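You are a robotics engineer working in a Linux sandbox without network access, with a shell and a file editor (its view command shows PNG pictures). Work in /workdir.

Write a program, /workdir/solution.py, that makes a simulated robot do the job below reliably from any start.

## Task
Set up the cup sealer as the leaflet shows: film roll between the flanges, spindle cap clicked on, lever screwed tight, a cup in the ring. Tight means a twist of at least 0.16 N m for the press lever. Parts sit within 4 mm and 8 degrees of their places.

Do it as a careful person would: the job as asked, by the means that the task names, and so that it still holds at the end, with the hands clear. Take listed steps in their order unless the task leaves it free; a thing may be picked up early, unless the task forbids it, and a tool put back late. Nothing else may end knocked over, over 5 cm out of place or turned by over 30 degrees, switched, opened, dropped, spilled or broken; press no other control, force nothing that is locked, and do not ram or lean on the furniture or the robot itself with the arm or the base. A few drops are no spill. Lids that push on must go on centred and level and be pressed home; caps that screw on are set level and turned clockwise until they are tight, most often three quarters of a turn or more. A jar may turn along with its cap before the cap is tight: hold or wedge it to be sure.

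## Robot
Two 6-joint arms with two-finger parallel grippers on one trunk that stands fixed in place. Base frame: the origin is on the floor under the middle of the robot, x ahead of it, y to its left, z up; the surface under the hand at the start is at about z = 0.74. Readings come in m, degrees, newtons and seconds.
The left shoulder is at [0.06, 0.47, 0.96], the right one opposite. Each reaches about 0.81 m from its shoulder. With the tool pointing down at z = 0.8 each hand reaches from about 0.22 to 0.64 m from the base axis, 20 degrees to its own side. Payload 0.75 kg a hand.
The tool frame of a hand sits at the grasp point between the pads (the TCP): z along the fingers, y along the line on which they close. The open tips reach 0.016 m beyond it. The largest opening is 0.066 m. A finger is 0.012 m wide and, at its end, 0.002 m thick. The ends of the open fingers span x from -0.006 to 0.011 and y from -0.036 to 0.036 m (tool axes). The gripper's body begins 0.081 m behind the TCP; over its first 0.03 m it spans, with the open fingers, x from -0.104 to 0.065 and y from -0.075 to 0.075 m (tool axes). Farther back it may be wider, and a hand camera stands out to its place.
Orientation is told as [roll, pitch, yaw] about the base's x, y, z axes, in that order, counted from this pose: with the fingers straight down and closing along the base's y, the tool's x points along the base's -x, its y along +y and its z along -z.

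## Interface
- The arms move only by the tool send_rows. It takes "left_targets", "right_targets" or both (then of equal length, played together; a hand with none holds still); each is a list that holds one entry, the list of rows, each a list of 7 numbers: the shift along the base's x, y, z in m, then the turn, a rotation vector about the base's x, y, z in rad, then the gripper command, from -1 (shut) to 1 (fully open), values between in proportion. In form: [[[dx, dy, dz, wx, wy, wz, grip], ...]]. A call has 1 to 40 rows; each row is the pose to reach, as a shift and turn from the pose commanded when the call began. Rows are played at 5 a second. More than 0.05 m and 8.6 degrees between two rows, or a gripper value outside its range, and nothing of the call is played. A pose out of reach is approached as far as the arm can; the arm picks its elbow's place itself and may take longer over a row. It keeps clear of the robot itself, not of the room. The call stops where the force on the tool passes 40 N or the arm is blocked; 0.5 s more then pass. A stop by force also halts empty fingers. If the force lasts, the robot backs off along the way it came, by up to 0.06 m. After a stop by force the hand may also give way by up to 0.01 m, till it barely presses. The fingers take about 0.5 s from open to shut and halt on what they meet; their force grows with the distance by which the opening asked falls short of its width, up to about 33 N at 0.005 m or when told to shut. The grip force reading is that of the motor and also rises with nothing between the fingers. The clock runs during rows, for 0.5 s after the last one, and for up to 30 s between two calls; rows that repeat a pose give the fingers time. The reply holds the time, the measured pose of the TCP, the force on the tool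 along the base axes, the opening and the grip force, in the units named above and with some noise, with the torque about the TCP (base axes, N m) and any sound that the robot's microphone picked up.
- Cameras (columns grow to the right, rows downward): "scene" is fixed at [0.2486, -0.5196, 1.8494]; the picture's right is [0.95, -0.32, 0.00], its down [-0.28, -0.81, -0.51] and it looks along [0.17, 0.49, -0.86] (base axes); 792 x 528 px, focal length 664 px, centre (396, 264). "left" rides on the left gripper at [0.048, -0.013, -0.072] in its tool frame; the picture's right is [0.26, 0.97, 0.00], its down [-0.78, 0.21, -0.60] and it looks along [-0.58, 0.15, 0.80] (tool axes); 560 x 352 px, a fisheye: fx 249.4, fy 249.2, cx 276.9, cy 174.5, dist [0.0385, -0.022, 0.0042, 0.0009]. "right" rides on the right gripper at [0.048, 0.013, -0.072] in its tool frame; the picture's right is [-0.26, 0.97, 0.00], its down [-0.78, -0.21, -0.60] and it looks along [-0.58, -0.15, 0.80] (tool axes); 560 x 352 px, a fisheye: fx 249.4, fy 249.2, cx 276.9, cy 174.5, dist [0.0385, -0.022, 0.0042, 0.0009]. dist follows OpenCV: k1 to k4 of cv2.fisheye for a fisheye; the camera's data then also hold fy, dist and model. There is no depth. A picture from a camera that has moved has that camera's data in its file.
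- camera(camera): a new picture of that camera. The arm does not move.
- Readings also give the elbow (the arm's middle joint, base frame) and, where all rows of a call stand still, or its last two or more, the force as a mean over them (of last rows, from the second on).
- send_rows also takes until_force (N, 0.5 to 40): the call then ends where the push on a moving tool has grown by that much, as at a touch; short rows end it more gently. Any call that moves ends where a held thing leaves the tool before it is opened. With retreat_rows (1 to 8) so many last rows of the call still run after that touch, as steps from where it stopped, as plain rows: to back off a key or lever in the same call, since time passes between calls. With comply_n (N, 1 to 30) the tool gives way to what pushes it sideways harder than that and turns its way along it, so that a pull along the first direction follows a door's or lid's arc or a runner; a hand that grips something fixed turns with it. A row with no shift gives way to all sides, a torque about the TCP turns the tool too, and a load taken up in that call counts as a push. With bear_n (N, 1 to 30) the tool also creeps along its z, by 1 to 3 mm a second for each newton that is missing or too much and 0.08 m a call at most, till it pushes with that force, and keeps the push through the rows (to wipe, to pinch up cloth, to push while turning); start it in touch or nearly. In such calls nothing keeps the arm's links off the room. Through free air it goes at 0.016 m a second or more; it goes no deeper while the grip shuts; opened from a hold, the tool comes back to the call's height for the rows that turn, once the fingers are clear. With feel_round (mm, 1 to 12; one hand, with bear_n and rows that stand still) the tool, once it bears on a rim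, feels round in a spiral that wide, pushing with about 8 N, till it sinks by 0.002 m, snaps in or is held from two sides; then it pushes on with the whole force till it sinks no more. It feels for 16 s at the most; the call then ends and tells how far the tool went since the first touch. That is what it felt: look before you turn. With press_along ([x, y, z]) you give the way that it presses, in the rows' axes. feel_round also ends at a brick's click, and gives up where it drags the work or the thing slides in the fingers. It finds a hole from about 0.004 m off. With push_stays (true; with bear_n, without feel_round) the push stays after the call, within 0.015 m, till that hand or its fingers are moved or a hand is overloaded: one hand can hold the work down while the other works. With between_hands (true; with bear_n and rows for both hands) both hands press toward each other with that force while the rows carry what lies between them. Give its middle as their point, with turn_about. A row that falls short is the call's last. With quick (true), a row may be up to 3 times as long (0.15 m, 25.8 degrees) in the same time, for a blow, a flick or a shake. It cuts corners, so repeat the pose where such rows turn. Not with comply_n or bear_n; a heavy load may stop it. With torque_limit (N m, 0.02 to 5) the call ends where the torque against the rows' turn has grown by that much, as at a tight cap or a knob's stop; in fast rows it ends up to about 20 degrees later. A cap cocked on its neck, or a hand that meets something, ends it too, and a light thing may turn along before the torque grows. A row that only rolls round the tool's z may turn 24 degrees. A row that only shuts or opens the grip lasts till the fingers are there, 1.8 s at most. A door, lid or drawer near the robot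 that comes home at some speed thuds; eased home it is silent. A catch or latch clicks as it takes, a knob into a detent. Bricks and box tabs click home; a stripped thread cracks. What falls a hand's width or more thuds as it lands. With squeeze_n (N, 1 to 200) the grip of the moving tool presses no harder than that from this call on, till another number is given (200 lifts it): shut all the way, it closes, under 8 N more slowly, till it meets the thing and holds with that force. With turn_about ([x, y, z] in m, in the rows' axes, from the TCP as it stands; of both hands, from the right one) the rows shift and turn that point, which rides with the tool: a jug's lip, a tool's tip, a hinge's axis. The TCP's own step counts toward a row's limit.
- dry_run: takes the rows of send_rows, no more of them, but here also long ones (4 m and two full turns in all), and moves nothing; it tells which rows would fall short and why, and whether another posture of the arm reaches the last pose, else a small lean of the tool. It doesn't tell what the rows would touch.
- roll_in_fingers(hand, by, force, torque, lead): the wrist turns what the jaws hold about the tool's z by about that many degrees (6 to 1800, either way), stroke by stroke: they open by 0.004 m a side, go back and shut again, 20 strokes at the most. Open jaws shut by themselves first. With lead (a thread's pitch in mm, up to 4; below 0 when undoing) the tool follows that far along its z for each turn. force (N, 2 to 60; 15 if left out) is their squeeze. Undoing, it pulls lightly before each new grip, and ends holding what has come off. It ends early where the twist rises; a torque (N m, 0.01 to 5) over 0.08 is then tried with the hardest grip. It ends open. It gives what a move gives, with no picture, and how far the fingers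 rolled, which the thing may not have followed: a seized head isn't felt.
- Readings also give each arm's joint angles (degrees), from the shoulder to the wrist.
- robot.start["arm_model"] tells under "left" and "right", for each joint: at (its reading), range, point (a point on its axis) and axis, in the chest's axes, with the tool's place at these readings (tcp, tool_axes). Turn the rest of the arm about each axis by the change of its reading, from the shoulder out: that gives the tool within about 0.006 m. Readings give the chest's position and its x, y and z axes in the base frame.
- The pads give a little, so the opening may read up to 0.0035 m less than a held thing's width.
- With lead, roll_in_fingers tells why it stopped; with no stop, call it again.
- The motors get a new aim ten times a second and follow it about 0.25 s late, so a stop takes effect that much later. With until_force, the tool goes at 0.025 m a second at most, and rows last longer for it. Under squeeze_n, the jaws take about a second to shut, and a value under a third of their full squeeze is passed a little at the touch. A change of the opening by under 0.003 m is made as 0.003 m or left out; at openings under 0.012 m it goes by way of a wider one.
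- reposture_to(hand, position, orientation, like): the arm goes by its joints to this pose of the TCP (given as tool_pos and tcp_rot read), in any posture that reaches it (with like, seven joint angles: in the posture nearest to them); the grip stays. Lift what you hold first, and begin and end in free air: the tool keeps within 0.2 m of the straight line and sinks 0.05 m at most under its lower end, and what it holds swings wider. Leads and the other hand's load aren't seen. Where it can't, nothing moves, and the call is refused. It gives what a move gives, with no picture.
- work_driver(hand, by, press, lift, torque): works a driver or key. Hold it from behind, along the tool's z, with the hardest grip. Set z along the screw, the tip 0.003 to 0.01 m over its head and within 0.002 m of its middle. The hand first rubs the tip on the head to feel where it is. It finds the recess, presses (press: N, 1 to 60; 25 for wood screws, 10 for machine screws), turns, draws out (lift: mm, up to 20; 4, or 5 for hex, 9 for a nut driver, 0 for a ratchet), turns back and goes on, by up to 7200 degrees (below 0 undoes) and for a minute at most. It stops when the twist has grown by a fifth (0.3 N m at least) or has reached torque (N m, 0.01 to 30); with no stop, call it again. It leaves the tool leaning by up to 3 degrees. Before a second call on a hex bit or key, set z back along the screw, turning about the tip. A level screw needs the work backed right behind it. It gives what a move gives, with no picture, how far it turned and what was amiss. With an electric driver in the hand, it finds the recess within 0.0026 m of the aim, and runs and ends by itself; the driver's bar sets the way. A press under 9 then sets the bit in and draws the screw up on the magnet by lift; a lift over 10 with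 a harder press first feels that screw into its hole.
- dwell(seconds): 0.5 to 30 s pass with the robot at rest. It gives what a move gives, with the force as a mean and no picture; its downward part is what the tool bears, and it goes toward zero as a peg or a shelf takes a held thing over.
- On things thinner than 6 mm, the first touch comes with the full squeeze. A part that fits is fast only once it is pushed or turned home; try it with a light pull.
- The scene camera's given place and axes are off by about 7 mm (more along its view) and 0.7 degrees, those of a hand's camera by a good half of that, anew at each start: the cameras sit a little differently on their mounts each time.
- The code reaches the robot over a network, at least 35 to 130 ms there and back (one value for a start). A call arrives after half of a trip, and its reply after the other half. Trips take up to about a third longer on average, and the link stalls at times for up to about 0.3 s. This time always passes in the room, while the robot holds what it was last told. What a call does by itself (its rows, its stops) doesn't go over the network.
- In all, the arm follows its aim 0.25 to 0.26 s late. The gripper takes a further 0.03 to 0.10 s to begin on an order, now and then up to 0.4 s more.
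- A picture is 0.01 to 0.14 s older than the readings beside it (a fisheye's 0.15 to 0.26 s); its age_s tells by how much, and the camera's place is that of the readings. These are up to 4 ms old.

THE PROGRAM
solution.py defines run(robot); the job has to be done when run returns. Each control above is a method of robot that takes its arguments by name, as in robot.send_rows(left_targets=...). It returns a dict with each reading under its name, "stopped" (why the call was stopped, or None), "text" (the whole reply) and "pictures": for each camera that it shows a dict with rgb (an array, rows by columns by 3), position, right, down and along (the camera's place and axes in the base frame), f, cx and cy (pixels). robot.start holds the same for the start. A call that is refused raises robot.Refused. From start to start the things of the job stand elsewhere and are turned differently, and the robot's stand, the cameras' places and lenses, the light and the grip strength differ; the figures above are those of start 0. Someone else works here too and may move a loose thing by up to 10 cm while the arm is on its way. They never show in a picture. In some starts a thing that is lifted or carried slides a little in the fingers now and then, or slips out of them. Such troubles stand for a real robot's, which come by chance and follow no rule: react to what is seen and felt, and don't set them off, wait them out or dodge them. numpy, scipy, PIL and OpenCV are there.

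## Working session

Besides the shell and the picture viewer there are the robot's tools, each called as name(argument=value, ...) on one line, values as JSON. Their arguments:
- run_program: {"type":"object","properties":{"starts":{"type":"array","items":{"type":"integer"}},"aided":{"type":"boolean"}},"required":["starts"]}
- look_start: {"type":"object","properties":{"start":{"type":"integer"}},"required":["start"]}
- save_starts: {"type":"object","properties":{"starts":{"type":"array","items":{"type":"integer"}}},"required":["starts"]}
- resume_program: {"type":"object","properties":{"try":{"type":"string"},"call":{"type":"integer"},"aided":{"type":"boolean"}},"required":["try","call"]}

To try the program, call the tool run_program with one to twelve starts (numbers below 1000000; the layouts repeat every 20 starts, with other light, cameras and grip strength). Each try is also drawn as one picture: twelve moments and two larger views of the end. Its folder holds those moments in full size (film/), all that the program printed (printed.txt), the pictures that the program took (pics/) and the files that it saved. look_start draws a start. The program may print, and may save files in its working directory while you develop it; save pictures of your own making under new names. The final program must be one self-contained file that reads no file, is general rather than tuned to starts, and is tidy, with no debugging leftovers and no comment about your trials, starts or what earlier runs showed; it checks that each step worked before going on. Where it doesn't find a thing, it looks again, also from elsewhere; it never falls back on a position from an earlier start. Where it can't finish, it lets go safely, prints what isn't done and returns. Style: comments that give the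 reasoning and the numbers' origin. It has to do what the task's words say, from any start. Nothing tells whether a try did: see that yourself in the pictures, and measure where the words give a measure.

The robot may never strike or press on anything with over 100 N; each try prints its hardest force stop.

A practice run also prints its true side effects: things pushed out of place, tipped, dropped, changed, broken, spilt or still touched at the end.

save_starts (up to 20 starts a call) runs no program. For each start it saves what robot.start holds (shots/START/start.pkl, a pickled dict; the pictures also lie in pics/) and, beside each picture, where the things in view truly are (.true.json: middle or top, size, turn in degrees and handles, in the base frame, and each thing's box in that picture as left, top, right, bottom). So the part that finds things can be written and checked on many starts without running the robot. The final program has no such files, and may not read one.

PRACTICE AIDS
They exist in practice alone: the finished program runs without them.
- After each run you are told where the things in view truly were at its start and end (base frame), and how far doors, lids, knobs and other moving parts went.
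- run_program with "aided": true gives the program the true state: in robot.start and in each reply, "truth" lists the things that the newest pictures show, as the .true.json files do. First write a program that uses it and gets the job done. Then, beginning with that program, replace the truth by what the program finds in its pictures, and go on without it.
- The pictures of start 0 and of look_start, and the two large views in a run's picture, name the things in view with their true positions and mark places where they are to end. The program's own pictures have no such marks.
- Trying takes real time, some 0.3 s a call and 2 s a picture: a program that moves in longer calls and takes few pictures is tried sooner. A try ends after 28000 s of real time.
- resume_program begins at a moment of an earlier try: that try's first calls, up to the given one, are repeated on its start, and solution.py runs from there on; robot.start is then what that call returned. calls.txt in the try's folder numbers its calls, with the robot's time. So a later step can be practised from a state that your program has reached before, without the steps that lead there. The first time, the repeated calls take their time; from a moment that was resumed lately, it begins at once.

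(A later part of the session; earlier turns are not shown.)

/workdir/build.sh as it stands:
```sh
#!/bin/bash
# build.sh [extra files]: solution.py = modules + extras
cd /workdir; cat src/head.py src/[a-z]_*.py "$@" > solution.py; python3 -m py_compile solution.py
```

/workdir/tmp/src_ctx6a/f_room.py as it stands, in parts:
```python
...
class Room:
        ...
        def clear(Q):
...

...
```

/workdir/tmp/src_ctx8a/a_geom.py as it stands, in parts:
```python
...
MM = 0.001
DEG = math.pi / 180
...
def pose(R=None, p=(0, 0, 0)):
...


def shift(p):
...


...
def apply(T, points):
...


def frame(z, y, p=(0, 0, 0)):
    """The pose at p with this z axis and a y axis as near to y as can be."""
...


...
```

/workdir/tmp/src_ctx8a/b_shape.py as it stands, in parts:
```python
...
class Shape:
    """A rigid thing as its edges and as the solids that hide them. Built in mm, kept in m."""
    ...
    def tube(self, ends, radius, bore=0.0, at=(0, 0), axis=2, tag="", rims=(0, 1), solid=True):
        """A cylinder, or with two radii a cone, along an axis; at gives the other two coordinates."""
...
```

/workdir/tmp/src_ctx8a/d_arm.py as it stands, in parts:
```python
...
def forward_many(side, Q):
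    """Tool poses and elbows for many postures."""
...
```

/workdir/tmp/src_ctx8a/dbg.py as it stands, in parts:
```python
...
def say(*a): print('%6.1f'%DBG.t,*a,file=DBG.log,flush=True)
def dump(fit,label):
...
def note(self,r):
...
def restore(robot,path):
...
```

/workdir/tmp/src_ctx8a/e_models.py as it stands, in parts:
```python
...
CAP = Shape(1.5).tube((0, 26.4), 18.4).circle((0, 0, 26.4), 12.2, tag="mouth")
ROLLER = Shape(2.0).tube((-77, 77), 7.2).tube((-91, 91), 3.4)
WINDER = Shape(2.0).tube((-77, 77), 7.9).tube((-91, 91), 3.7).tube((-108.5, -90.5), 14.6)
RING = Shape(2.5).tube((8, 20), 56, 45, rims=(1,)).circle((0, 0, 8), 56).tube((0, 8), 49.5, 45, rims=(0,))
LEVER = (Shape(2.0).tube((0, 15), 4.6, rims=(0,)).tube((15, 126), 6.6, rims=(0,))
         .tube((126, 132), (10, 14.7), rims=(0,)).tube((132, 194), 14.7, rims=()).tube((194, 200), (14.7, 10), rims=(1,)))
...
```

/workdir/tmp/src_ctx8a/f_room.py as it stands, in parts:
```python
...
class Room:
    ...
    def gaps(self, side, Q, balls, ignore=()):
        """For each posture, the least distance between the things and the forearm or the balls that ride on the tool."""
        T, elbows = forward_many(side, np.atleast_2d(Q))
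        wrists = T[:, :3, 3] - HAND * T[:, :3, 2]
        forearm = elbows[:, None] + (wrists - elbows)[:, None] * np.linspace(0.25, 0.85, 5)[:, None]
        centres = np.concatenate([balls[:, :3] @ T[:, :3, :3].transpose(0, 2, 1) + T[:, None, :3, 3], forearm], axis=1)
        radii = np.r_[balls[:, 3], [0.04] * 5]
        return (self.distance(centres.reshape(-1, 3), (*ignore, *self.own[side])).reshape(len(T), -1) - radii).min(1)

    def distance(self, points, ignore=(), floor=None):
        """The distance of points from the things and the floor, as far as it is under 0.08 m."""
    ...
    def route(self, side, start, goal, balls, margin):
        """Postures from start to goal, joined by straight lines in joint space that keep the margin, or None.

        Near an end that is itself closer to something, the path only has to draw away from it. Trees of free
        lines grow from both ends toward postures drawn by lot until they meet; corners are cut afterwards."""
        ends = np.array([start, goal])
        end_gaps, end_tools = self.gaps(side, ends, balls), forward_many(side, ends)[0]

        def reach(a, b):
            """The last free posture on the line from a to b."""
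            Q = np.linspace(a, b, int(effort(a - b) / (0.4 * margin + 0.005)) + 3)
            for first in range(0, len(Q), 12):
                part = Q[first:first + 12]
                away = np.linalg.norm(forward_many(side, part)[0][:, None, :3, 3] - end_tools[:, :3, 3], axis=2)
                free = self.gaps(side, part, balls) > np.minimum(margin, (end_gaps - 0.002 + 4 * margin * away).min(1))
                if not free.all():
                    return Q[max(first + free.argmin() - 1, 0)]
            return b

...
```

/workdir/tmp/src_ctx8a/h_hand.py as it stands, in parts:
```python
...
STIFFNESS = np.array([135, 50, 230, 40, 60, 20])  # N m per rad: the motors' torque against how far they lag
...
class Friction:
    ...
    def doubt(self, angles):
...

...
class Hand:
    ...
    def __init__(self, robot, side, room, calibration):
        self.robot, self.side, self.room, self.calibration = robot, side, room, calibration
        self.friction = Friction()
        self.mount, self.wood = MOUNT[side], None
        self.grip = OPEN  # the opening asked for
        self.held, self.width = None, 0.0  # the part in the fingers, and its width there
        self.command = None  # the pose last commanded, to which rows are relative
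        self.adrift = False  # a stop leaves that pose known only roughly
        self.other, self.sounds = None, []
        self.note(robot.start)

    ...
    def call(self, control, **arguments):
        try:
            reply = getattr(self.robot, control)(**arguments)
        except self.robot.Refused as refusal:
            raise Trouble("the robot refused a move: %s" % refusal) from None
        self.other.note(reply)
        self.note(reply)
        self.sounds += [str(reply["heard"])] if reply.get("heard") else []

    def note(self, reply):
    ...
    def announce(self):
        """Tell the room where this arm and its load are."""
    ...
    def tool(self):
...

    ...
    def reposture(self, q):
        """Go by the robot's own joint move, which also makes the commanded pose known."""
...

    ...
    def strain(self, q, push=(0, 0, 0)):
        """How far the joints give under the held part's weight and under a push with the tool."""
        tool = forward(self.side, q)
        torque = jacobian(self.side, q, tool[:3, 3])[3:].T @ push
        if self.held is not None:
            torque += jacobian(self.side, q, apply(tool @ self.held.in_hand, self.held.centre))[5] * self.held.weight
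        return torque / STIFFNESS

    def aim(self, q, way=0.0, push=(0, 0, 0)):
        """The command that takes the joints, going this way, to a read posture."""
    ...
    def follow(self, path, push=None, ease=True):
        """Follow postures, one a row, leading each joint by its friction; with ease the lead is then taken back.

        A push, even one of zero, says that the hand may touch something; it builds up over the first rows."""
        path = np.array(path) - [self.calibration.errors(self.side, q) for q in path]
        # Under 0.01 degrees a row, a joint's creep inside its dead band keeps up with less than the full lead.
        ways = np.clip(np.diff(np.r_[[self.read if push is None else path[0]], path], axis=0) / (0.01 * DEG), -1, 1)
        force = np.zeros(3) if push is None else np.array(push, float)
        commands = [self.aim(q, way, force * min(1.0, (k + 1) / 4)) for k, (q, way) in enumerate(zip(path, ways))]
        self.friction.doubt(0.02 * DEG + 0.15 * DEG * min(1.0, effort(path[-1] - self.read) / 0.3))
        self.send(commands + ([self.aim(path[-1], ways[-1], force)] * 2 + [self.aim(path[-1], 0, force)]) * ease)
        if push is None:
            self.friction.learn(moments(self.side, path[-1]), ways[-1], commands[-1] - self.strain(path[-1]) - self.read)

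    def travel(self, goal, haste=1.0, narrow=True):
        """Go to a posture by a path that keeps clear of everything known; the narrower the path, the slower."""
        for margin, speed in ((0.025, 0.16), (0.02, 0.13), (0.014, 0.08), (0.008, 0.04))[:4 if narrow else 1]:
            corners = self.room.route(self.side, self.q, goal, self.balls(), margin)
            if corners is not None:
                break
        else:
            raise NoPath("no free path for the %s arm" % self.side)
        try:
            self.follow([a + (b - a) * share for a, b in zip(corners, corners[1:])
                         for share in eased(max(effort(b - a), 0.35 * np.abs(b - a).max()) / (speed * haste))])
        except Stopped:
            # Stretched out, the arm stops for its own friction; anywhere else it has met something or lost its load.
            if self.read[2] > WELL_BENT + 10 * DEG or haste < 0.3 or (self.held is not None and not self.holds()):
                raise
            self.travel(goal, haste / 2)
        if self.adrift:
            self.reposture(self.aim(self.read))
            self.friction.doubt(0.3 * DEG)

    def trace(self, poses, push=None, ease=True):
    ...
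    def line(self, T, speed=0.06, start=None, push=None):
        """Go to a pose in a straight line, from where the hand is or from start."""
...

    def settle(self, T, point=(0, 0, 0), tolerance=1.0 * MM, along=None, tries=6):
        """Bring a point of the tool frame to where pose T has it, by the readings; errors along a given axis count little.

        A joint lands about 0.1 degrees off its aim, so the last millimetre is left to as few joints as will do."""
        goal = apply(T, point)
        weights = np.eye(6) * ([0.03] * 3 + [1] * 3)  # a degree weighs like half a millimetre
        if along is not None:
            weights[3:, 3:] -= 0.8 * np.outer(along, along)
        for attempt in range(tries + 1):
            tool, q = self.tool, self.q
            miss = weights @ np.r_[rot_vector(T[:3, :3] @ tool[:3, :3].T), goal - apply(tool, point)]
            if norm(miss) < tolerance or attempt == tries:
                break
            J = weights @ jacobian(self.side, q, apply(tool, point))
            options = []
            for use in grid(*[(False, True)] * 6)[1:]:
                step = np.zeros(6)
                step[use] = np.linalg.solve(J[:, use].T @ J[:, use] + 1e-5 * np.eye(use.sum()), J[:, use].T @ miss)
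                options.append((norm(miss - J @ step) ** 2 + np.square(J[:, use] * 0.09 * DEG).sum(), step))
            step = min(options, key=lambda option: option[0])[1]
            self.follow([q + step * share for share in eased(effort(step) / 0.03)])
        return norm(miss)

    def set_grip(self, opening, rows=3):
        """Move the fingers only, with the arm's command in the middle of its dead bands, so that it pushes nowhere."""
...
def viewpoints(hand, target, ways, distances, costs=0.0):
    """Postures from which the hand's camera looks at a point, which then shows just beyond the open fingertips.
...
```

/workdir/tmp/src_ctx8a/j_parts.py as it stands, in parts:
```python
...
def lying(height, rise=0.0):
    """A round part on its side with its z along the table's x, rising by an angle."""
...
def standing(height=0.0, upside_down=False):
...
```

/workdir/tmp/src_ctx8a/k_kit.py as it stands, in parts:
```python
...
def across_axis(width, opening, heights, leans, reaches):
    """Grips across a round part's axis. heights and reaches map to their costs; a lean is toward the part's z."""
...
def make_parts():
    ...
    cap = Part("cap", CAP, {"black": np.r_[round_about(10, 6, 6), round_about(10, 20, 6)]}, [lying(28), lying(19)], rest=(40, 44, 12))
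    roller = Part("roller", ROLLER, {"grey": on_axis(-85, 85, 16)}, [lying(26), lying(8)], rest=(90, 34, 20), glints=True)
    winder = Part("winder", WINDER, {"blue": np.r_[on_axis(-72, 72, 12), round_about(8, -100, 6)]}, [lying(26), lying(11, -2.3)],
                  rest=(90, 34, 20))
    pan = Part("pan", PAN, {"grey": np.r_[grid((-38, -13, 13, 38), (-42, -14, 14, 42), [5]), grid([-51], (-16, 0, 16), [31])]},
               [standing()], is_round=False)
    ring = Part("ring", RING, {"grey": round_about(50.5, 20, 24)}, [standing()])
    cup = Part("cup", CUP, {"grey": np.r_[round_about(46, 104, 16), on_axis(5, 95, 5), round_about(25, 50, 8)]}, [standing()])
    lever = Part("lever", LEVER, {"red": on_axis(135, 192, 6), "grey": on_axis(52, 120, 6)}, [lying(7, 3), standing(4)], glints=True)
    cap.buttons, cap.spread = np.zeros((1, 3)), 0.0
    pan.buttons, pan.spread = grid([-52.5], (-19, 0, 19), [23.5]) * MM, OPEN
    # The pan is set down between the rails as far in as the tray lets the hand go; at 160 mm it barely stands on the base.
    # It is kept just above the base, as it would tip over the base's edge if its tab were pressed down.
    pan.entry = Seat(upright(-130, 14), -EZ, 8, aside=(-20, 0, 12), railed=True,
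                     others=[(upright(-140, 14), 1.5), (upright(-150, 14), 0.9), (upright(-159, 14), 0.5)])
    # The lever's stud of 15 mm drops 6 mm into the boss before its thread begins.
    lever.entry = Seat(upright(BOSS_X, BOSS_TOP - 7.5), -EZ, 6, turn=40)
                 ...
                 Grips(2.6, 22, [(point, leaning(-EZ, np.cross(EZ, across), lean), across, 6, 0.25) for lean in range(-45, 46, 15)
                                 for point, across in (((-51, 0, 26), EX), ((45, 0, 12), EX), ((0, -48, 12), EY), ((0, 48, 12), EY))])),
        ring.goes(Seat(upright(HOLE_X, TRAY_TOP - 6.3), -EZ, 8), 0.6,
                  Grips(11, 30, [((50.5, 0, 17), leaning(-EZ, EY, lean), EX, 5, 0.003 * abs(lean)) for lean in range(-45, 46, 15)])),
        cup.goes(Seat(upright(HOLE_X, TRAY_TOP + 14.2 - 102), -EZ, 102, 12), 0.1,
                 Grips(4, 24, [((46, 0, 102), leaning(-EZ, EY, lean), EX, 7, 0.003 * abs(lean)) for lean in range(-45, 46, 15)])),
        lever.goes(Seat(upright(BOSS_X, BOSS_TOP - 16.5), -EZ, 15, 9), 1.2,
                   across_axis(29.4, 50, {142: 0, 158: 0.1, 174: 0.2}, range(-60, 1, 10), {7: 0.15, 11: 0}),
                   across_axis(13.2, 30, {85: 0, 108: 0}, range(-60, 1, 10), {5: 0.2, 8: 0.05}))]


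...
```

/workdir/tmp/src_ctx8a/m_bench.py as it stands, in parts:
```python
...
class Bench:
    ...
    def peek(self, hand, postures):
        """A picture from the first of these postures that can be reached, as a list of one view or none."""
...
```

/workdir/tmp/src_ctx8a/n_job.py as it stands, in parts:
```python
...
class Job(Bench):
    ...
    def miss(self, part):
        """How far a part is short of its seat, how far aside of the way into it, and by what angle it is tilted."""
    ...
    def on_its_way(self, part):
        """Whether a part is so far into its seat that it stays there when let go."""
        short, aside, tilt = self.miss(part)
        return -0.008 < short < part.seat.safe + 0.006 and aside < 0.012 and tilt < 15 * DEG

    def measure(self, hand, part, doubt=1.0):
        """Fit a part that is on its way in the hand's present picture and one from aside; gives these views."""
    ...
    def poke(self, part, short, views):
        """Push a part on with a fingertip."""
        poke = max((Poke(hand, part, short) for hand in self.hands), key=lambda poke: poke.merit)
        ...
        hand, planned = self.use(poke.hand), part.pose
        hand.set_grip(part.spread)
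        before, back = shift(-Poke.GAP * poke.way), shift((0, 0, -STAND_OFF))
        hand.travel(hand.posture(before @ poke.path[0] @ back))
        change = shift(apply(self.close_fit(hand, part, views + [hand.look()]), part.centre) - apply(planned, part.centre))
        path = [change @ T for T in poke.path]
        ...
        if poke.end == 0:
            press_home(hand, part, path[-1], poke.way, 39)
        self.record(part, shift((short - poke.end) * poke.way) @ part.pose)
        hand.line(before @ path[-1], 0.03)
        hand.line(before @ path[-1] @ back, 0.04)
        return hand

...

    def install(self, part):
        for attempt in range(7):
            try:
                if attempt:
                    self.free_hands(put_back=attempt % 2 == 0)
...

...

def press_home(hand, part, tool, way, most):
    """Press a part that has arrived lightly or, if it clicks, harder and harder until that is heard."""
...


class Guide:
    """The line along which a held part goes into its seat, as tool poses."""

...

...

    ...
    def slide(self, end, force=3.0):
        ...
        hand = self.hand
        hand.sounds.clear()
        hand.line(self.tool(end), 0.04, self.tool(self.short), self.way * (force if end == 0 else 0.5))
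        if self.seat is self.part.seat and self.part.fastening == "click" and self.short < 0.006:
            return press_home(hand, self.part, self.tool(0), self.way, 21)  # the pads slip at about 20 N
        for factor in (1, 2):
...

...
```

```bash
cd /workdir && cat src/c_view.py; for p in roller winder lever "film roll" ring cup pan; do echo -n "$p: "; for f in runs/030_start{3,4,5,6,10}/log.txt runs/028_start{1,2,13,15,17}/log.txt; do awk "/===== $p/{f=1} f && / grip /{printf \"%s \", \$3; exit}" $f; done; echo; done
```

```text
# ---------------------------------------------------------------- pictures and edge fitting

class View:
    """One picture with its lens and its pose in the base frame."""

    def __init__(self, picture):
        self.rgb = np.asarray(picture["rgb"])[:, :, :3]
        self.height, self.width = self.rgb.shape[:2]
        self.focal = np.array([picture["f"], picture.get("fy", picture["f"])], np.float32)
        self.centre = np.array([picture["cx"], picture["cy"]], np.float32)
        self.dist = np.array(picture["dist"], np.float32) if picture.get("model") == "fisheye" else None
        self.given = frame(picture["along"], np.array(picture["down"], float), picture["position"])
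        self.pose = self.given
        self.doubt = np.zeros((6, 6))  # the pose errs by twist(doubt @ z), z being a unit normal
        self.blockers = {}  # name: (shape, pose) of the things that may be in the way
        self.usable = np.zeros((self.height, self.width), bool)
        self.usable[3:-3, 3:-3] = True
        if self.dist is not None:
            rows, columns = np.indices(self.usable.shape)
            # The fisheye's image circle ends about 280 px from its centre.
            self.usable &= np.hypot(columns - self.centre[0], rows - self.centre[1]) < 272
        self.wood = self.read = None  # the table's tone in this camera, and the arm's readings
        self.source, self.by_hue = self, False  # copies of a view share what is worked out from its pixels
        self.maps, self.colours = {}, None

    def project(self, points):
        if self.dist is None:
            return self.centre + self.focal * points[..., :2] / np.maximum(points[..., 2:], 1e-3)
        r = np.maximum(np.hypot(points[..., 0], points[..., 1]), 1e-9)
        return self.centre + self.focal * points[..., :2] * (self._bend(np.arctan2(r, points[..., 2])) / r)[..., None]

    def _bend(self, angle):
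        k, a = self.dist, angle * angle
        return angle * (1 + a * (k[0] + a * (k[1] + a * (k[2] + a * k[3]))))

    def rays(self, pixels):
        d = (np.asarray(pixels, float) - self.centre) / self.focal
        r = np.maximum(np.linalg.norm(d, axis=-1, keepdims=True), 1e-9)
        if self.dist is None:
            angle = np.arctan(r)
        else:
            angle = r.copy()
            for _ in range(5):
                angle += r - self._bend(angle)
        return np.concatenate([d / r * np.sin(angle), np.cos(angle)], axis=-1)

    def lookup(self, image, pixels):
        """Nearest pixel values; outside the picture those of its border."""
        u = np.clip(np.rint(pixels[..., 0]), 0, self.width - 1).astype(int)
        v = np.clip(np.rint(pixels[..., 1]), 0, self.height - 1).astype(int)
        return image[v, u]

    def hues(self):
        """The same view with the edges of hue alone: the glint on a steel rod outshines its outline but has no hue."""
        view = copy.copy(self)
        view.by_hue = True
        return view

    def edge_maps(self, blur):
        """For each of 8 edge directions, how near every second pixel is to such an edge (up to 127)."""
        if (self.by_hue, blur) not in self.maps:
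            gx, gy, light = gradients(self.source, self.by_hue)
            xx, xy, yy = (cv2.transform(a * b, np.ones((1, a.shape[2]))) for a, b in ((gx, gx), (gx, gy), (gy, gy)))
            maps = {1: [], 2: [], 3: [], 4: []}
            for a in np.arange(8) * math.pi / 8:
                c, s = math.cos(a), math.sin(a)
                across = np.maximum(c * c * xx + 2 * c * s * xy + s * s * yy, 0)
                along = np.maximum(xx + yy - across, 0)
                strength = cv2.GaussianBlur(edge_strength(np.sqrt(across) - 1.5 * np.sqrt(along), light) * self.usable, (0, 0), 0.8)
                # Less what is usual round about, or print and clutter would bear out any shape.
                for size, planes in maps.items():
                    spread = cv2.dilate(strength, cv2.getStructuringElement(cv2.MORPH_ELLIPSE, (2 * size + 1,) * 2))[::2, ::2]
                    near = cv2.GaussianBlur(spread, (0, 0), 0.3 * size) - 0.8 * cv2.blur(spread, (21, 21))
                    planes.append((127 * near * self.usable[::2, ::2]).astype(np.int8))
            self.maps.update({(self.by_hue, size): np.array(planes) for size, planes in maps.items()})
        return self.maps[self.by_hue, blur]

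    def sees(self, points, ignore=(), margin=1.5 * MM):
        """The pixels of points, and which of these are in sight."""
        local = apply(inv(self.pose), points)
        pixels = self.project(local)
        seen = (local[:, 2] > 0.01) & self.lookup(self.usable, pixels)
        for name, (shape, T) in self.blockers.items():
            if name not in ignore and seen.any():
                back = inv(T)
                seen[seen] = ~shape.hides(apply(back, self.pose[:3, 3]), apply(back, points[seen]), margin)
        return pixels, seen


@functools.lru_cache(maxsize=5)
def gradients(view, by_hue):
    """x and y gradients of brightness and two colour differences, or of hue alone, and the local brightness."""
    if by_hue:
        r, g, b = cv2.split(110 * np.log(cv2.GaussianBlur(view.rgb.astype(np.float32), (0, 0), 0.8) + 20))
        planes, light = cv2.merge([r - g, b - g]), np.full(r.shape, 60, np.float32)
    else:
        r, g, b = cv2.split(view.rgb.astype(np.float32))
        light = cv2.GaussianBlur(0.3 * r + 0.5 * g + 0.2 * b, (0, 0), 0.6)
        planes = np.dstack([light, cv2.GaussianBlur(cv2.merge([r - g, 0.5 * (r + g) - b]), (0, 0), 0.9)])
        light = cv2.GaussianBlur(light, (0, 0), 1.5)
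    return cv2.Scharr(planes, cv2.CV_32F, 1, 0) / 32, cv2.Scharr(planes, cv2.CV_32F, 0, 1) / 32, light


def edge_strength(gradient, light):
    """Gradients as 0 to 1: relative to the brightness, above the grain, and saturating so that glints don't rule."""
    g = np.maximum(gradient - 0.7, 0) / (light + 25)
    return g / (g + 0.025)


class Outline:
    """The edge points of a shape that a view should show."""

    def __init__(self, view, shape, T, ignore=()):
        self.view, self.shape, self.pose = view, shape, T
        M = inv(view.pose) @ T
        eye = inv(M)[:3, 3]
        points, tangents, lengths, owners = shape.edges(eye)
        pixels, seen = view.sees(apply(T, points), ignore)
        k = np.flatnonzero(seen)
        k = k[~shape.hides(eye, points[k])]
        step = view.project(apply(M, points[k] + tangents[k] * MM)) - pixels[k]
        scale = np.maximum(np.linalg.norm(step, axis=1), 1e-6)
        self.index, self.points, self.pixels, self.owners = k, points[k], pixels[k], owners[k]
        self.normals = np.c_[-step[:, 1], step[:, 0]] / scale[:, None]
        # Each point counts for the length of edge that it stands for, up to 4 px.
        self.weights = np.minimum(scale * lengths[k] / MM / 4, 1.0)

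    def search(self, reach):
        """Find the candidate edges up to reach px to either side of each point."""
        gx, gy, light = gradients(self.view.source, self.view.by_hue)
        offsets = np.arange(-reach - 1, reach + 2, dtype=np.float32)
        n = self.normals[:, None, :]
        t = np.stack([n[..., 1], -n[..., 0]], axis=-1)
        line = self.pixels[:, None, :] + offsets[None, :, None] * n

        def sample(image, at):
            return cv2.remap(image, at.astype(np.float32), None, cv2.INTER_LINEAR, borderMode=cv2.BORDER_REPLICATE)

        x, y = (sum(sample(g, line + d * t) for d in (-1.5, 0, 1.5)) / 3 for g in (gx, gy))
        across = np.linalg.norm(x * n[..., :1] + y * n[..., 1:], axis=2)
        along = np.linalg.norm(x * t[..., :1] + y * t[..., 1:], axis=2)
        before, here, after = across[:, :-2], across[:, 1:-1], across[:, 2:]
        peak = (here >= before) & (here > after) & self.view.lookup(self.view.usable, line[:, 1:-1])
        self.offsets = offsets[1:-1] + np.where(peak, 0.5 * (after - before) / np.maximum(2 * here - before - after, 1e-6), 0)
        self.strengths = peak * edge_strength(here - 1.2 * along[:, 1:-1], sample(light, line)[:, 1:-1])
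        # Two model edges under 2.5 px apart melt into one in the picture, which then lies on neither.
        i, j = cKDTree(self.pixels).query_pairs(4.0, output_type="ndarray").T
        gap = np.abs(((self.pixels[i] - self.pixels[j]) * self.normals[i]).sum(1))
        melt = (gap > 0.7) & (gap < 2.5) & (np.abs((self.normals[i] * self.normals[j]).sum(1)) > 0.95)
        self.trust = np.ones(len(self.pixels))
        self.trust[np.r_[i[melt], j[melt]]] = 0.25

    def moved(self, T):
        """How far each point moves across its edge when the shape goes to this pose."""
        return ((self.view.project(apply(inv(self.view.pose) @ T, self.points)) - self.pixels) * self.normals).sum(1)

    def scores(self, moves, blur, count=160):
        """How well the picture's edges bear out the shape after each of the moves, which must leave its aspect much the same."""
        if self.weights.sum() < 3:
            return np.zeros(len(moves))
        view, total = self.view, np.cumsum(self.weights)
        k = np.searchsorted(total, (np.arange(count) + 0.5) * total[-1] / count)
        bins = np.rint(np.arctan2(self.normals[k, 1], self.normals[k, 0]) * 8 / math.pi).astype(int) % 8
        points, maps, out = apply(self.pose, self.points[k]).astype(np.float32), view.edge_maps(blur), []
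        for chunk in np.array_split((inv(view.pose) @ moves).astype(np.float32), len(moves) // 400 + 1):
            pixels = view.project(points @ chunk[:, :3, :3].transpose(0, 2, 1) + chunk[:, None, :3, 3])
            u = np.clip(np.rint(pixels[..., 0] / 2), 0, maps.shape[2] - 1).astype(int)
            v = np.clip(np.rint(pixels[..., 1] / 2), 0, maps.shape[1] - 1).astype(int)
            out.append(maps[bins, v, u].mean(1) / 127)
        return np.concatenate(out)

    def match(self, moved, sigma):
        """Each point's distance to the edge that probably is its own, and how sure that is."""
        gaps = self.offsets - moved[:, None]
        odds = self.strengths * np.exp(-0.5 * (gaps / sigma) ** 2)
        total = odds.sum(1)
        return (odds * gaps).sum(1) / (total + 1e-9), total / (total + 0.15)


class Fit:
    """Fits the pose place(x) of a shape to the edges in some views. x is scaled so that its prior is a unit normal.

    Each view's own pose may give way within its doubt."""

    def __init__(self, views, shape, place, x, reaches=(4, 3, 2, 2), ignore=()):
        size = len(x)
        x = np.r_[x, np.zeros(6 * len(views))]
        self.shape = shape

        def seen(k, x):
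            view = views[k]
            return view.pose @ twist(view.doubt @ x[size + 6 * k:][:6]) @ inv(view.pose) @ place(x[:size])

        for reach in reaches:
            found = []
            for k, view in enumerate(views):
                T = seen(k, x)
                outline = Outline(view, shape, T, ignore)
                if len(outline.points) >= 4:
                    outline.search(reach + 1)
                    chain = np.zeros((6, len(x)))
                    for i in [*range(size), *range(size + 6 * k, size + 6 * k + 6)]:
                        chain[:, i] = _small_twist(inv(T) @ seen(k, x + 1e-3 * np.eye(len(x))[i])) / 1e-3
                    slopes = np.array([outline.moved(T @ twist(1e-5 * e)) for e in np.eye(6)]).T / 1e-5
                    found.append((k, outline, slopes @ chain))
            for sigma in np.maximum(np.array([0.6, 0.5, 0.4]) * reach, 0.8):
                information, pull = np.eye(len(x)), -x
                for k, outline, J in found:
                    gap, sure = outline.match(outline.moved(seen(k, x)), sigma)
                    # Neighbouring points err alike, so one counts as 1.5 px although it's measured to 0.3 px.
                    w = outline.weights * outline.trust * sure / (1.5 ** 2 + 0.3 * sigma ** 2)
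                    information = information + J.T @ (J * w[:, None])
                    pull = pull + J.T @ (w * gap)
                x += np.linalg.solve(information, pull)
        self.x, self.pose, self.surprise = x[:size], place(x[:size]), float(x @ x)
        self.covariance = np.linalg.inv(information)[:size, :size]
        self.seen = [seen(k, x) for k in range(len(views))]  # the pose as each view has it
        self.found = [(o, o.match(o.moved(seen(k, x)), 1.0)[1]) for k, o, _ in found]
        self.sizes, self.supports = np.zeros((2, len(views)))  # how much edge each view should show, and does show
        for (k, _, _), (outline, sure) in zip(found, self.found):
            self.sizes[k], self.supports[k] = outline.weights.sum(), outline.weights @ sure
        self.support = self.supports.sum()
        self.share = self.support / max(self.sizes.sum(), 1e-9)


def _small_twist(T):
    return np.array([T[2, 1], T[0, 2], T[1, 0], *T[:3, 3]])


def grid(*axes):
    return np.stack(np.meshgrid(*axes, indexing="ij"), axis=-1).reshape(-1, len(axes))


def twists(vectors):
    moves = np.tile(np.eye(4), (len(vectors), 1, 1))
    moves[:, :3, :3] = Rotation.from_rotvec(vectors[:, :3]).as_matrix()
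    moves[:, :3, 3] = vectors[:, 3:]
    return moves


def shifts(vectors):
    return twists(np.c_[np.zeros((len(vectors), 3)), vectors])


def track(views, shape, before, spread, after=np.eye(4), ignore=()):
    """Fit a shape that is expected at before @ twist(spread @ z) @ after, z being a unit normal.

    Where the doubt spans more than a few pixels, likely poses are first drawn by lot and scored."""

    def place(z):
        return before @ twist(spread @ z) @ after

    size = spread.shape[1]
    starts = np.zeros((1, size))
    outlines = [Outline(view, shape, before @ after, ignore) for view in views]
    weights = np.concatenate([o.weights for o in outlines])
    slopes = np.array([np.concatenate([o.moved(place(0.01 * e)) for o in outlines]) for e in np.eye(size)]) / 0.01
    squares, ways = np.linalg.eigh((slopes * weights) @ slopes.T / (weights.sum() + 1e-9))
    pixels = np.sqrt(np.maximum(squares, 1e-9))
    if pixels.max() > 2.5:
        lots = np.random.default_rng(0)
        Z = lots.normal(size=(3000, size)) * 1.4
        for blur in (4, 2, 1):
            moves = before @ twists(Z @ spread.T) @ inv(before)
            scores = sum(o.weights.sum() * o.scores(moves, blur, 160 // len(views)) for o in outlines) / weights.sum()
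            best = Z[np.argsort(0.002 * (Z * Z).sum(1) - scores)[:40]]
            Z = np.repeat(best, 30, axis=0) + (lots.normal(size=(1200, size)) * np.minimum(0.5, 0.5 * blur / pixels)) @ ways.T
        for z in best:
            if len(starts) < 4 and np.linalg.norm((starts[1:] - z) @ ways * pixels, axis=1).min(initial=9) > 2:
                starts = np.r_[starts, [z]]
    return max((Fit(views, shape, place, z, ignore=ignore) for z in starts), key=lambda f: f.share - 0.003 * f.surprise)
roller: 14.8 12.8 14.9 14.6 14.7 14.6 13.6 14.7 14.8 14.8 
winder: 14.8 14.5 14.5 14.6 14.7 14.6 14.7 14.5 14.8 14.4 
lever: 15.2 29.1 28.2 15.1 28.8 29.0 14.7 15.2 15.2 28.9 
film roll: 57.3 57.0 57.2 57.3 57.0 56.6 56.3 57.4 56.9 57.3 
ring: 10.5 9.2 10.4 10.4 10.2 0.0 9.5 9.2 10.5 10.4 
cup: 6.6 5.3 5.3 5.1 5.4 5.2 4.9 5.3 6.6 5.6 
pan: 49.5 49.3 49.4 49.3 49.3 49.3 49.3 49.3 49.5 49.2 
```

```bash
cd /workdir && grep -E " (101[0-9]|102[0-3])\.[0-9] s" runs/030_start3/calls.txt | cut -c1-80; awk '$1>960 && $1<990' runs/030_start3/log.txt | cut -c1-200; df -h /workdir | tail -1; cat > src/try1.py <<'EOF'
def again(robot,path):
    b=restore(robot,path)
    for h in b.hands: h.note(robot.start); h.held=None; h.grip=round(h.opening,3); h.announce()
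    return b
def run(robot):
    b=again(robot,'030_start3/pan'); r,l=b.hands
    say(robot.start['text']); say(l.q/DEG); pickle.dump(l.read,open('q.pkl','wb'))
    for c in ('scene','left','right'): robot.camera(camera=c)
    r.reposture(r.aim(r.read))
    target=apply(l.tool,(0,0,-0.08))
    for way in ((0.3,1,-0.2),(0.5,0.8,-0.8)):
        b.peek(r,viewpoints(r,target,[way],(0.3,0.36,0.42)))
EOF
./build.sh src/dbg.py src/try1.py
```

```text
348 1010.3 s send_rows
349 1011.7 s send_rows
350 1014.9 s send_rows
351 1015.0 s camera
352 1019.5 s send_rows
353 1022.5 s send_rows
 963.1   line l err [ 0.3 -0.3  0.9] F [-1.   0.4 -3. ] q [ 59.  30. 101.   1.  49.  57.]
 963.1  tuck [0.3 3.2 0.9]
 964.7   line l err [1.4 1.2 4.3] F [-3.2  6.3 -1.2] q [ 59.  30. 101.   1.  49.  58.]
 964.7  slide to 47.7: short 46.3
 965.9   grip 49.5 force 23.0
 967.3   grip 61.6 force 0.1
 970.1   line l err [ 1.1  0.9 -0.9] F [-1.3 -0.6 -0.8] q [59. 23. 98.  0. 59. 58.]
 980.6   travel l [ 23.  14. 105.  27.  71. -87.] err [-0.4  0.2  0.1  0.7  0.2 -0.6]
 980.6   fit f053 fit<measure share 0.75 (0.79) support 256 z [ 0.1  0.1  0.1  0.1 -0.3 -1.5] sealer 0.72/286 0.78/495
 980.6 MEASURE pan short 45.8 aside 0.2 tilt 0.6
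 980.6 poke pan right merit 1.12 rating 1.12 short 46 end 0 [ 0.5  0.3 -0.8] [ 0.8  0.3 -0.5]
 980.6 poke pan left merit 1.12 rating 1.12 short 46 end 0 [ 0.5  0.1 -0.9] [ 0.8  0.1 -0.6]
 986.1   grip 65.9 force 0.0
/dev/vda        252G  3.3G   78G   5% /
```

```bash
cd /workdir && ./build.sh src/dbg.py src/try1.py; ls runs/030_start3/pics | tail -60 | head -5; ls runs/030_start3/pics | grep -n 351
```

```text
416_left.json
416_left.png
418_left.json
418_left.png
422_left.json
181:351_left.json
182:351_left.png
```

resume_program(try="030_start3", call=352)

```text
start 3: the program ran to its end; ended at 1033 s after 8 calls; force stops 0; side effects: none; picture: runs/035_start3/film.png
truly, at the start (base frame, m): orange flange middle [0.555, -0.161, 0.788], turned 56.0 degrees; orange flange middle [0.509, -0.229, 0.788], turned 56.0 degrees; film roll middle [0.351, -0.153, 0.776], turned -169.0 degrees; steel roller middle [0.657, 0.29, 0.766], turned 34.0 degrees; blue winder middle [0.565, 0.346, 0.766], turned 90.0 degrees; drip pan middle [0.324, 0.476, 0.756], turned -67.0 degrees; cup ring middle [0.339, 0.298, 0.75], turned -99.0 degrees; plastic cup middle [0.48, 0.32, 0.792], turned -90.0 degrees; spindle cap middle [0.356, -0.337, 0.768], turned -70.0 degrees; press lever middle [0.476, 0.394, 0.753], turned -47.0 degrees; roll rest middle [0.351, -0.153, 0.746], turned -80.0 degrees
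truly, at the end (base frame, m): orange flange middle [0.615, 0.169, 1.054], turned -180.0 degrees; orange flange middle [0.615, 0.019, 1.054], turned 0.0 degrees; film roll middle [0.615, 0.094, 1.054], turned 0.0 degrees; steel roller middle [0.445, 0.1, 0.905], turned 0.0 degrees; blue winder middle [0.481, 0.09, 1.012], turned 0.0 degrees; drip pan middle [0.37, 0.101, 0.771], turned -90.0 degrees; cup ring middle [0.339, 0.298, 0.75], turned -99.0 degrees; plastic cup middle [0.48, 0.32, 0.792], turned -90.0 degrees; spindle cap middle [0.615, -0.006, 1.055], turned 0.0 degrees; press lever middle [0.476, 0.394, 0.753], turned -47.0 degrees; roll rest middle [0.352, -0.153, 0.746], turned -80.0 degrees; flange rest middle [0.533, -0.194, 0.753], turned -124.0 degrees; cap rest middle [0.357, -0.337, 0.746], turned -70.0 degrees; winder rest middle [0.565, 0.35, 0.75], turned -90.0 degrees
```

```bash
cd /workdir && cut -c1-200 runs/035_start3/log.txt; ls runs/035_start3/pics
```

```text
1019.5   TEXT stopped in row 16 (left hand): the arm was blocked (hand on something outside); the commanded pose is now the measured one
1019.5 time: 1019.5
left_tool_pos: [0.2639, 0.043, 0.871]
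left_tcp_rot: [-7.6, 9.9, 85.0]
left_ft_force: [-2.7, 1.1, -0.7]
left_wrist_torque: [-0.23, 0.01, 0.13]
left_opening: 0.0651
left_finger_force: 0.1
left_joint angles: [65.2, 22.5, 0.0, 97.1, -2.3, 48.0, 152.1]
left_elbow: [0.131, 0.316, 1.2139]
right_tool_pos: [0.2706, -0.4737, 1.1507]
right_tcp_rot: [0.0, 2.7, -1.3]
right_ft_force: [0.2, 0.9, -0.5]
right_wrist_torque: [0.02, -0.04, 0.0]
right_opening: 0.0655
right_finger_force: 0.0
right_joint angles: [-1.0, -23.6, 0.0, 95.9, 0.0, 110.5, 0.2]
right_elbow: [-0.006, -0.4691, 1.2591]
left joints allow a turn about the tool's z of: [320.0, -20.0]
chest position: [0.0001, -0.0, 0.96]
chest axes: [[1.0, 0.0, 0.0001], [0.0, 1.0, 0.0], [-0.0001, 0.0, 1.0]]
stops so far: 2
stopped in row 16 (left hand): the arm was blocked (hand on something outside); the commanded pose is now the measured one
1019.5 [ 66.2  23.   96.8  -6.6  48.  152.1]
1027.1   travel r [ 44. -17. 142.  82.  44. -73.] err [ 0.1  0.9 -0.2  0.1  0.   0.2]
1032.9   travel r [ 62. -15. 113.  33.  47.  31.] err [-0.1 -0.3  0.2  0.2 -0.1 -0. ]
402_scene.json
402_scene.png
403_left.json
403_left.png
404_right.json
404_right.png
407_right.json
407_right.png
409_right.json
409_right.png
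```

```bash
cd /workdir && python3 -c "
from PIL import Image
P='runs/035_start3/pics/'
M=Image.new('RGB',(1680,1056))
M.paste(Image.open(P+'402_scene.png').crop((200,100,560,370)).resize((704,528),Image.BICUBIC),(0,0))
M.paste(Image.open(P+'403_left.png').rotate(180).resize((840,528),Image.BICUBIC),(840,0))
M.paste(Image.open(P+'407_right.png').resize((840,528),Image.BICUBIC),(0,528))
M.paste(Image.open(P+'409_right.png').resize((840,528),Image.BICUBIC),(840,528))
M.save('tmp/m.png')"
```

```text
(no output)
```

View /workdir/tmp/m.png

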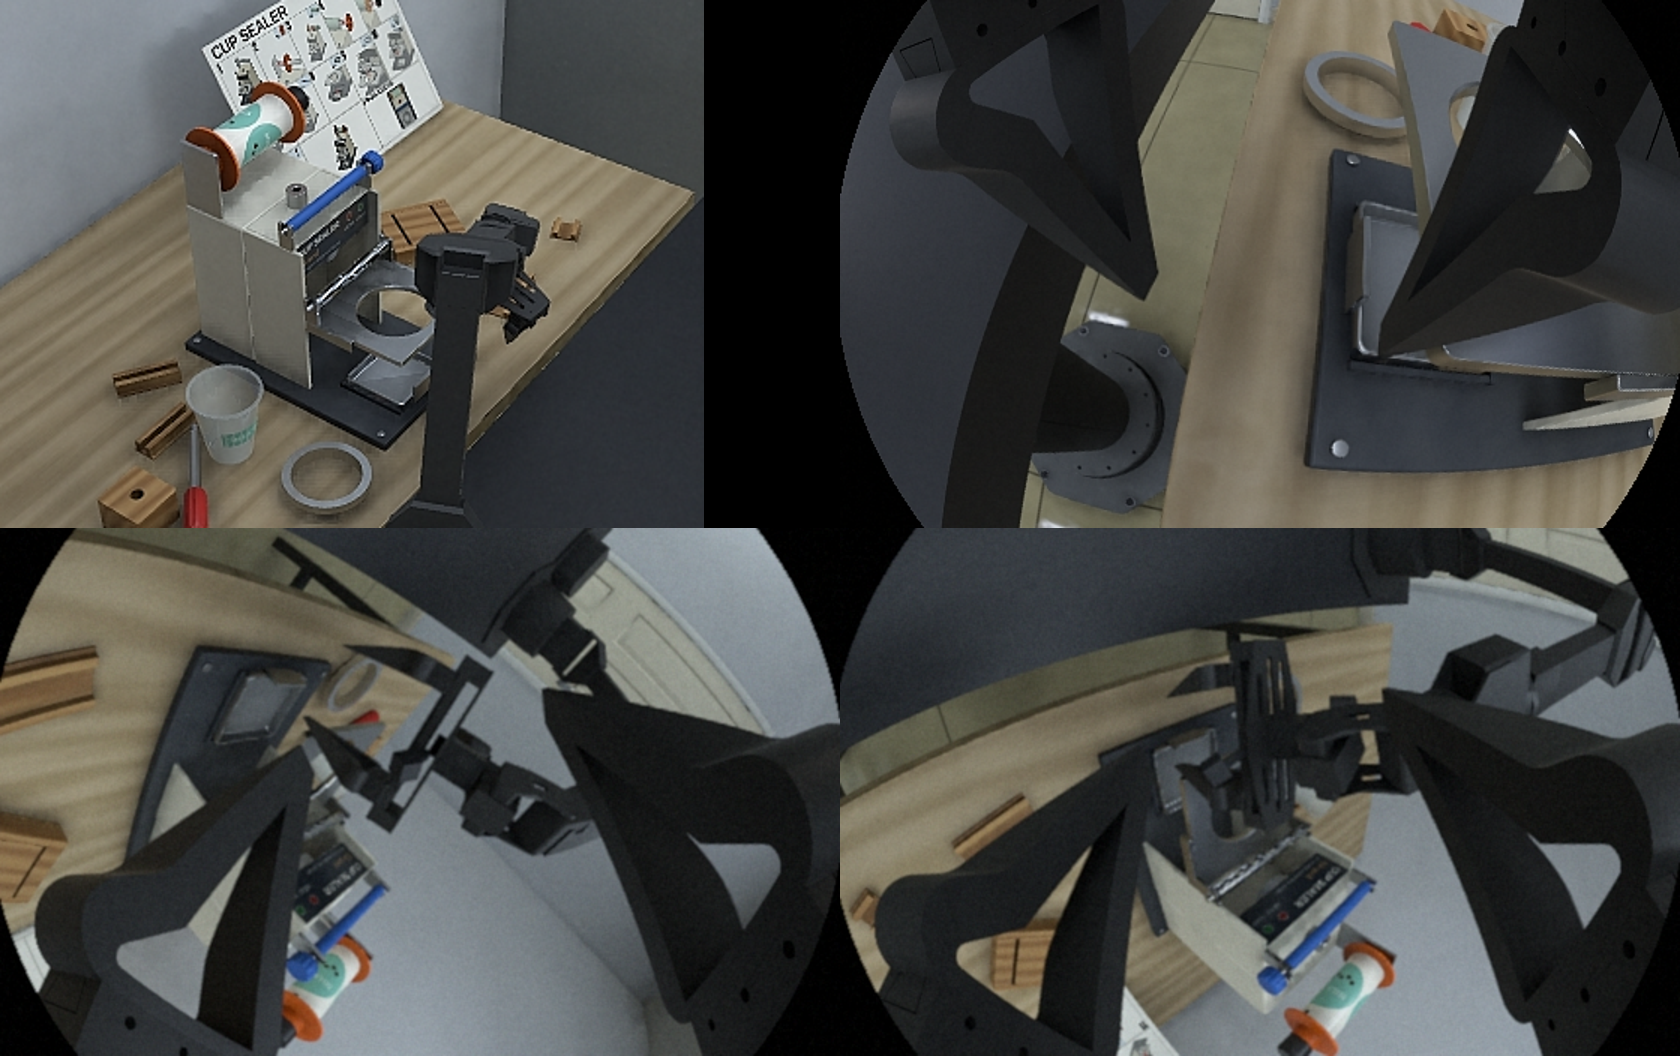

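```bash
cd /workdir
python3 - <<'EOF'
import re
def sub(f,a,b,n=1):
    s=open(f).read(); assert s.count(a)>=1,(f,a); assert n!=1 or s.count(a)==1,(f,a,s.count(a)); open(f,'w').write(s.replace(a,b))
H='src/h_hand.py'; J='src/n_job.py'; R='src/f_room.py'
sub(H,'''        self.other, self.sounds = None, []
''','''        self.other, self.clicked = None, False
''')
sub(H,'''        self.sounds += [str(reply["heard"])] if reply.get("heard") else []
''','''        self.clicked |= any(sound in str(reply.get("heard")) for sound in ("snap", "click"))
''')
sub(H,'''        return torque / STIFFNESS
''','''        return np.clip(torque / STIFFNESS, -0.1, 0.1)  # a longer lead gives no more torque, and reads as being blocked
''')
sub(H,'''        force = np.zeros(3) if push is None else np.array(push, float)
        commands = [self.aim(q, way, force * min(1.0, (k + 1) / 4)) for k, (q, way) in enumerate(zip(path, ways))]
''','''        forces = np.zeros((len(path), 3)) + (0 if push is None else push)
        commands = [self.aim(path[k], ways[k], forces[k] * min(1.0, (k + 1) / 4)) for k in range(len(path))]
''')
sub(H,'''([self.aim(path[-1], ways[-1], force)] * 2 + [self.aim(path[-1], 0, force)]) * ease)''','''[self.aim(path[-1], way, forces[-1]) for way in (ways[-1], ways[-1], 0)] * ease)''')
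sub(H,'''        for margin, speed in ((0.025, 0.16)''','''        if self.adrift:
            self.reposture(self.aim(self.read))
            self.friction.doubt(0.3 * DEG)
        for margin, speed in ((0.025, 0.16)''')
sub(H,'''            self.travel(goal, haste / 2)
        if self.adrift:
            self.reposture(self.aim(self.read))
            self.friction.doubt(0.3 * DEG)
''','''            self.travel(goal, haste / 2)
''')
sub(H,'''    def settle(self,''','''    def press(self, T, way, force):
        """Press hard at a pose. The push circles a little about its way, as a steady one jams what it presses askew."""
        angles, sizes = np.arange(15) * math.pi / 3, np.r_[np.full(13, 0.18), 0.09, 0]
        pushes = np.c_[sizes * np.cos(angles), sizes * np.sin(angles), np.ones(15)] @ frame(way, np.roll(way, 1))[:3, :3].T
        self.trace([T] * 15, force * pushes, ease=False)

    def settle(self,''')
s=open(J).read()
a=s.index('def press_home'); b=s.index('class Guide')
s=s[:a]+'''def press_home(hand, part, tool, way, forces):
    """Press a part that has arrived lightly or, if it clicks, with one force after the other until that is heard."""
    if part.fastening != "click":
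        return hand.trace([shift(2 * MM * way) @ tool] * 4, 2.5 * way)
    for force in forces:
        if hand.clicked or (hand.tool[:3, 3] - tool[:3, 3]) @ way > 0.005:  # beyond its seat, the fingers are slipping
            break
        hand.press(tool, way, force)


'''+s[b:]
open(J,'w').write(s)
sub(J,"press_home(hand, part, path[-1], poke.way, 39)","press_home(hand, part, path[-1], poke.way, (14, 18, 22, 26, 30, 34))")
sub(J,"self.way, 21)  # the pads slip at about 20 N","self.way, (9, 13, 17))  # the pads slip at about 20 N")
sub(J,"        hand.sounds.clear()\n","")
sub(J,'''        hand.line(before @ path[-1], 0.03)
        hand.line(before @ path[-1] @ back, 0.04)
''','''        hand.set_grip(part.spread)
        hand.trace([before @ T for T in path[::-1]])
        hand.line(before @ path[0] @ back, 0.04)
''')
sub(J,'''            short, aside, tilt = self.miss(part)
            if not self.on_its_way(part):
''','''            short, aside, tilt = self.miss(part)
            part.fastened |= part.fastening == "click" and any(one.clicked for one in self.hands)
            if not self.on_its_way(part):
''')
sub(J,'''    def install(self, part):
        for attempt''','''    def install(self, part):
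        for hand in self.hands:
            hand.clicked = False
        for attempt''')
# per-ball margins
sub(R,'''        """For each posture, the least distance between the things and the forearm or the balls that ride on the tool."""
        T, elbows''','''        return self.all_gaps(side, Q, balls, ignore).min(1)

    def all_gaps(self, side, Q, balls, ignore=()):
        """For each posture, how far the things are from each ball that rides on the tool and from five along the forearm."""
        T, elbows''')
sub(R,"return (self.distance(centres.reshape(-1, 3), (*ignore, *self.own[side])).reshape(len(T), -1) - radii).min(1)","return self.distance(centres.reshape(-1, 3), (*ignore, *self.own[side])).reshape(len(T), -1) - radii")
sub(R,'''Near an end that is itself closer to something, the path only has to draw away from it. Trees''','''What is closer to something at an end only has to draw away from it. Trees''')
sub(R,'''        end_gaps, end_tools = self.gaps(side, ends, balls), forward_many(side, ends)[0]
''','''        end_gaps, end_tools = self.all_gaps(side, ends, balls), forward_many(side, ends)[0]
        end_gaps = np.minimum(end_gaps - 0.002, 0.6 * end_gaps)
''')
sub(R,'''                free = self.gaps(side, part, balls) > np.minimum(margin, (end_gaps - 0.002 + 4 * margin * away).min(1))
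''','''                free = (self.all_gaps(side, part, balls) > np.minimum(margin, (end_gaps + 4 * margin * away[..., None]).min(1))).all(1)
''')
sub('src/e_models.py',".tube((15, 126), 6.6, rims=(0,))",".tube((15, 126), 7.7, rims=(0,))")
sub('src/e_models.py',"ROLLER = Shape(2.0).tube((-77, 77), 7.2)","ROLLER = Shape(2.0).tube((-77, 77), 7.6)")
sub('src/k_kit.py',"across_axis(13.2, 30,","across_axis(15.5, 31,")
sub('src/k_kit.py',"[lying(7, 3), standing(4)]","[lying(7, 3), standing(4)]")
EOF
grep -n "distance(self" -A12 src/f_room.py | head -16; cat data.py chk.py | head -70; cat dev.py
```

```text
32:    def distance(self, points, ignore=(), floor=None):
33-        """The distance of points from the things and the floor, as far as it is under 0.08 m."""
34-        nearest = np.minimum(points[:, 2] - (self.floor if floor is None else floor), 0.08)
35-        for name, (shape, T) in self.things.items():
36-            if name not in ignore:
37-                local = apply(inv(T), points)
38-                k = np.flatnonzero(np.maximum(shape.bounds[0] - local, local - shape.bounds[1]).max(1) < nearest.clip(0))
39-                if len(k):
40-                    nearest[k] = np.minimum(nearest[k], shape.distance(local[k]))
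41-        return nearest
42-
43-    def hidden(self, eye, points, ignore=()):
44-        hidden = np.zeros(len(points), bool)
from dev import *
def run_of(s): return '%s_start%d'%('008' if s in(0,2) else '009' if s<11 else '010',s)
def load(run):
    D=pickle.load(open(f'runs/{run}/log.pkl','rb')); V=[]
    cal=Calibration(0,0,0); cal.x=D['cal']; cal.P=D['P']; S=cal.sealer(); room=Room(); room.things['sealer']=(SEALER,S); room.things['leaflet']=(LEAFLET,D['leaflet'])
    for l in D['log']:
        v=View(l['pic']); v.usable&=~finger_mask(v,l['mount'],l['opening']); v.tag=l['tag']; v.side=l['side']
        v.pose=cal.tool(l['side'],l['read'])@l['mount']; v.blockers=dict(room.things); v.doubt=np.diag(cal.LEFT_OVER); V.append(v)
    L=refit_leaflet([v for v in V if v.side=='right'],D['leaflet']); D['dl']=apart(L,D['leaflet']); D['leaflet']=L; room.things['leaflet']=(LEAFLET,L)
    for v in V: v.blockers['leaflet']=(LEAFLET,L)
    for side in SENSE:
        vs=[v for v in V if v.side==side]; w=wood_tone(vs)
        for v in vs: v.wood=w
    return D,V,cal,room

def find_all(V):
    F=Finder(V); parts=make_parts(); found=[]
    for p in parts:
        f=F.find(p,found,12 if 'flange' in p.name else 8); p.f=f
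        if f is None: continue
        p.pose=f.pose; found.append(p)
        for v in V: v.blockers[p.name]=(p.shape,p.pose)
    return parts
exec(open('data.py').read())
P=pickle.load(open('tmp/poses.pkl','rb'))
for s in map(int,sys.argv[1:]):
    t=time.time(); st=pickle.load(open('shots/%d/start.pkl'%s,'rb')); sc=View(st['pictures']['scene']); pl,sh=find_sealer(sc); L=find_leaflet(sc)
    D,V,cal,room=load(run_of(s)); parts=find_all(V); o='%2d sealer %.0f leaf %.0f |'%(s,norm(pl[:2]-cal.x[:2])*1000,apart(L,D['leaflet'])[0]*1000)
    for p in parts:
        names=['inner flange','outer flange'] if 'flange' in p.name else [p.name]
        o+=' --' if p.f is None else ' %.0f'%(1000*min(norm(p.middle-apply(P[s][n],p.centre)) for n in names))
    print(o,'%.0fs'%(time.time()-t),flush=True)
# dev helpers: loads src modules into this namespace
import pickle,json,sys,os,time,glob
for f in ['head']+sorted(os.path.basename(p)[:-3] for p in glob.glob('/workdir/src/[a-z]_*.py')):
    exec(compile(open(f'/workdir/src/{f}.py').read(),f'/workdir/src/{f}.py','exec'))
from PIL import Image, ImageDraw
from mont import mont
np.set_printoptions(precision=4,suppress=True,linewidth=170)
def overlay(view,items,scale=2,crop=None,flip=True,ignore=()):
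    im=cv2.resize(view.rgb,None,fx=scale,fy=scale,interpolation=cv2.INTER_CUBIC).copy()
    cols=[(0,255,0),(255,0,255),(0,255,255),(255,255,0),(255,60,60),(80,120,255)]
    allp=[]
    for i,(shape,M) in enumerate(items):
        o=Outline(view,shape,M,ignore); allp.append(o.pixels)
        for p in o.pixels:
            q=(p+.5)*scale-.5
            cv2.circle(im,(int(q[0]*16),int(q[1]*16)),12,cols[i%6],-1,cv2.LINE_AA,4)
    I=Image.fromarray(im)
    if crop=='auto':
        p=np.concatenate(allp)
        if len(p): c=(p.min(0)+p.max(0))/2; w=max((p.max(0)-p.min(0)).max()/2+12,30); crop=(c[0]-w,c[1]-w,c[0]+w,c[1]+w)
        else: crop=None
    if crop is not None: I=I.crop([int(c*scale) for c in crop])
    return I.rotate(180) if flip and view.dist is not None else I
```

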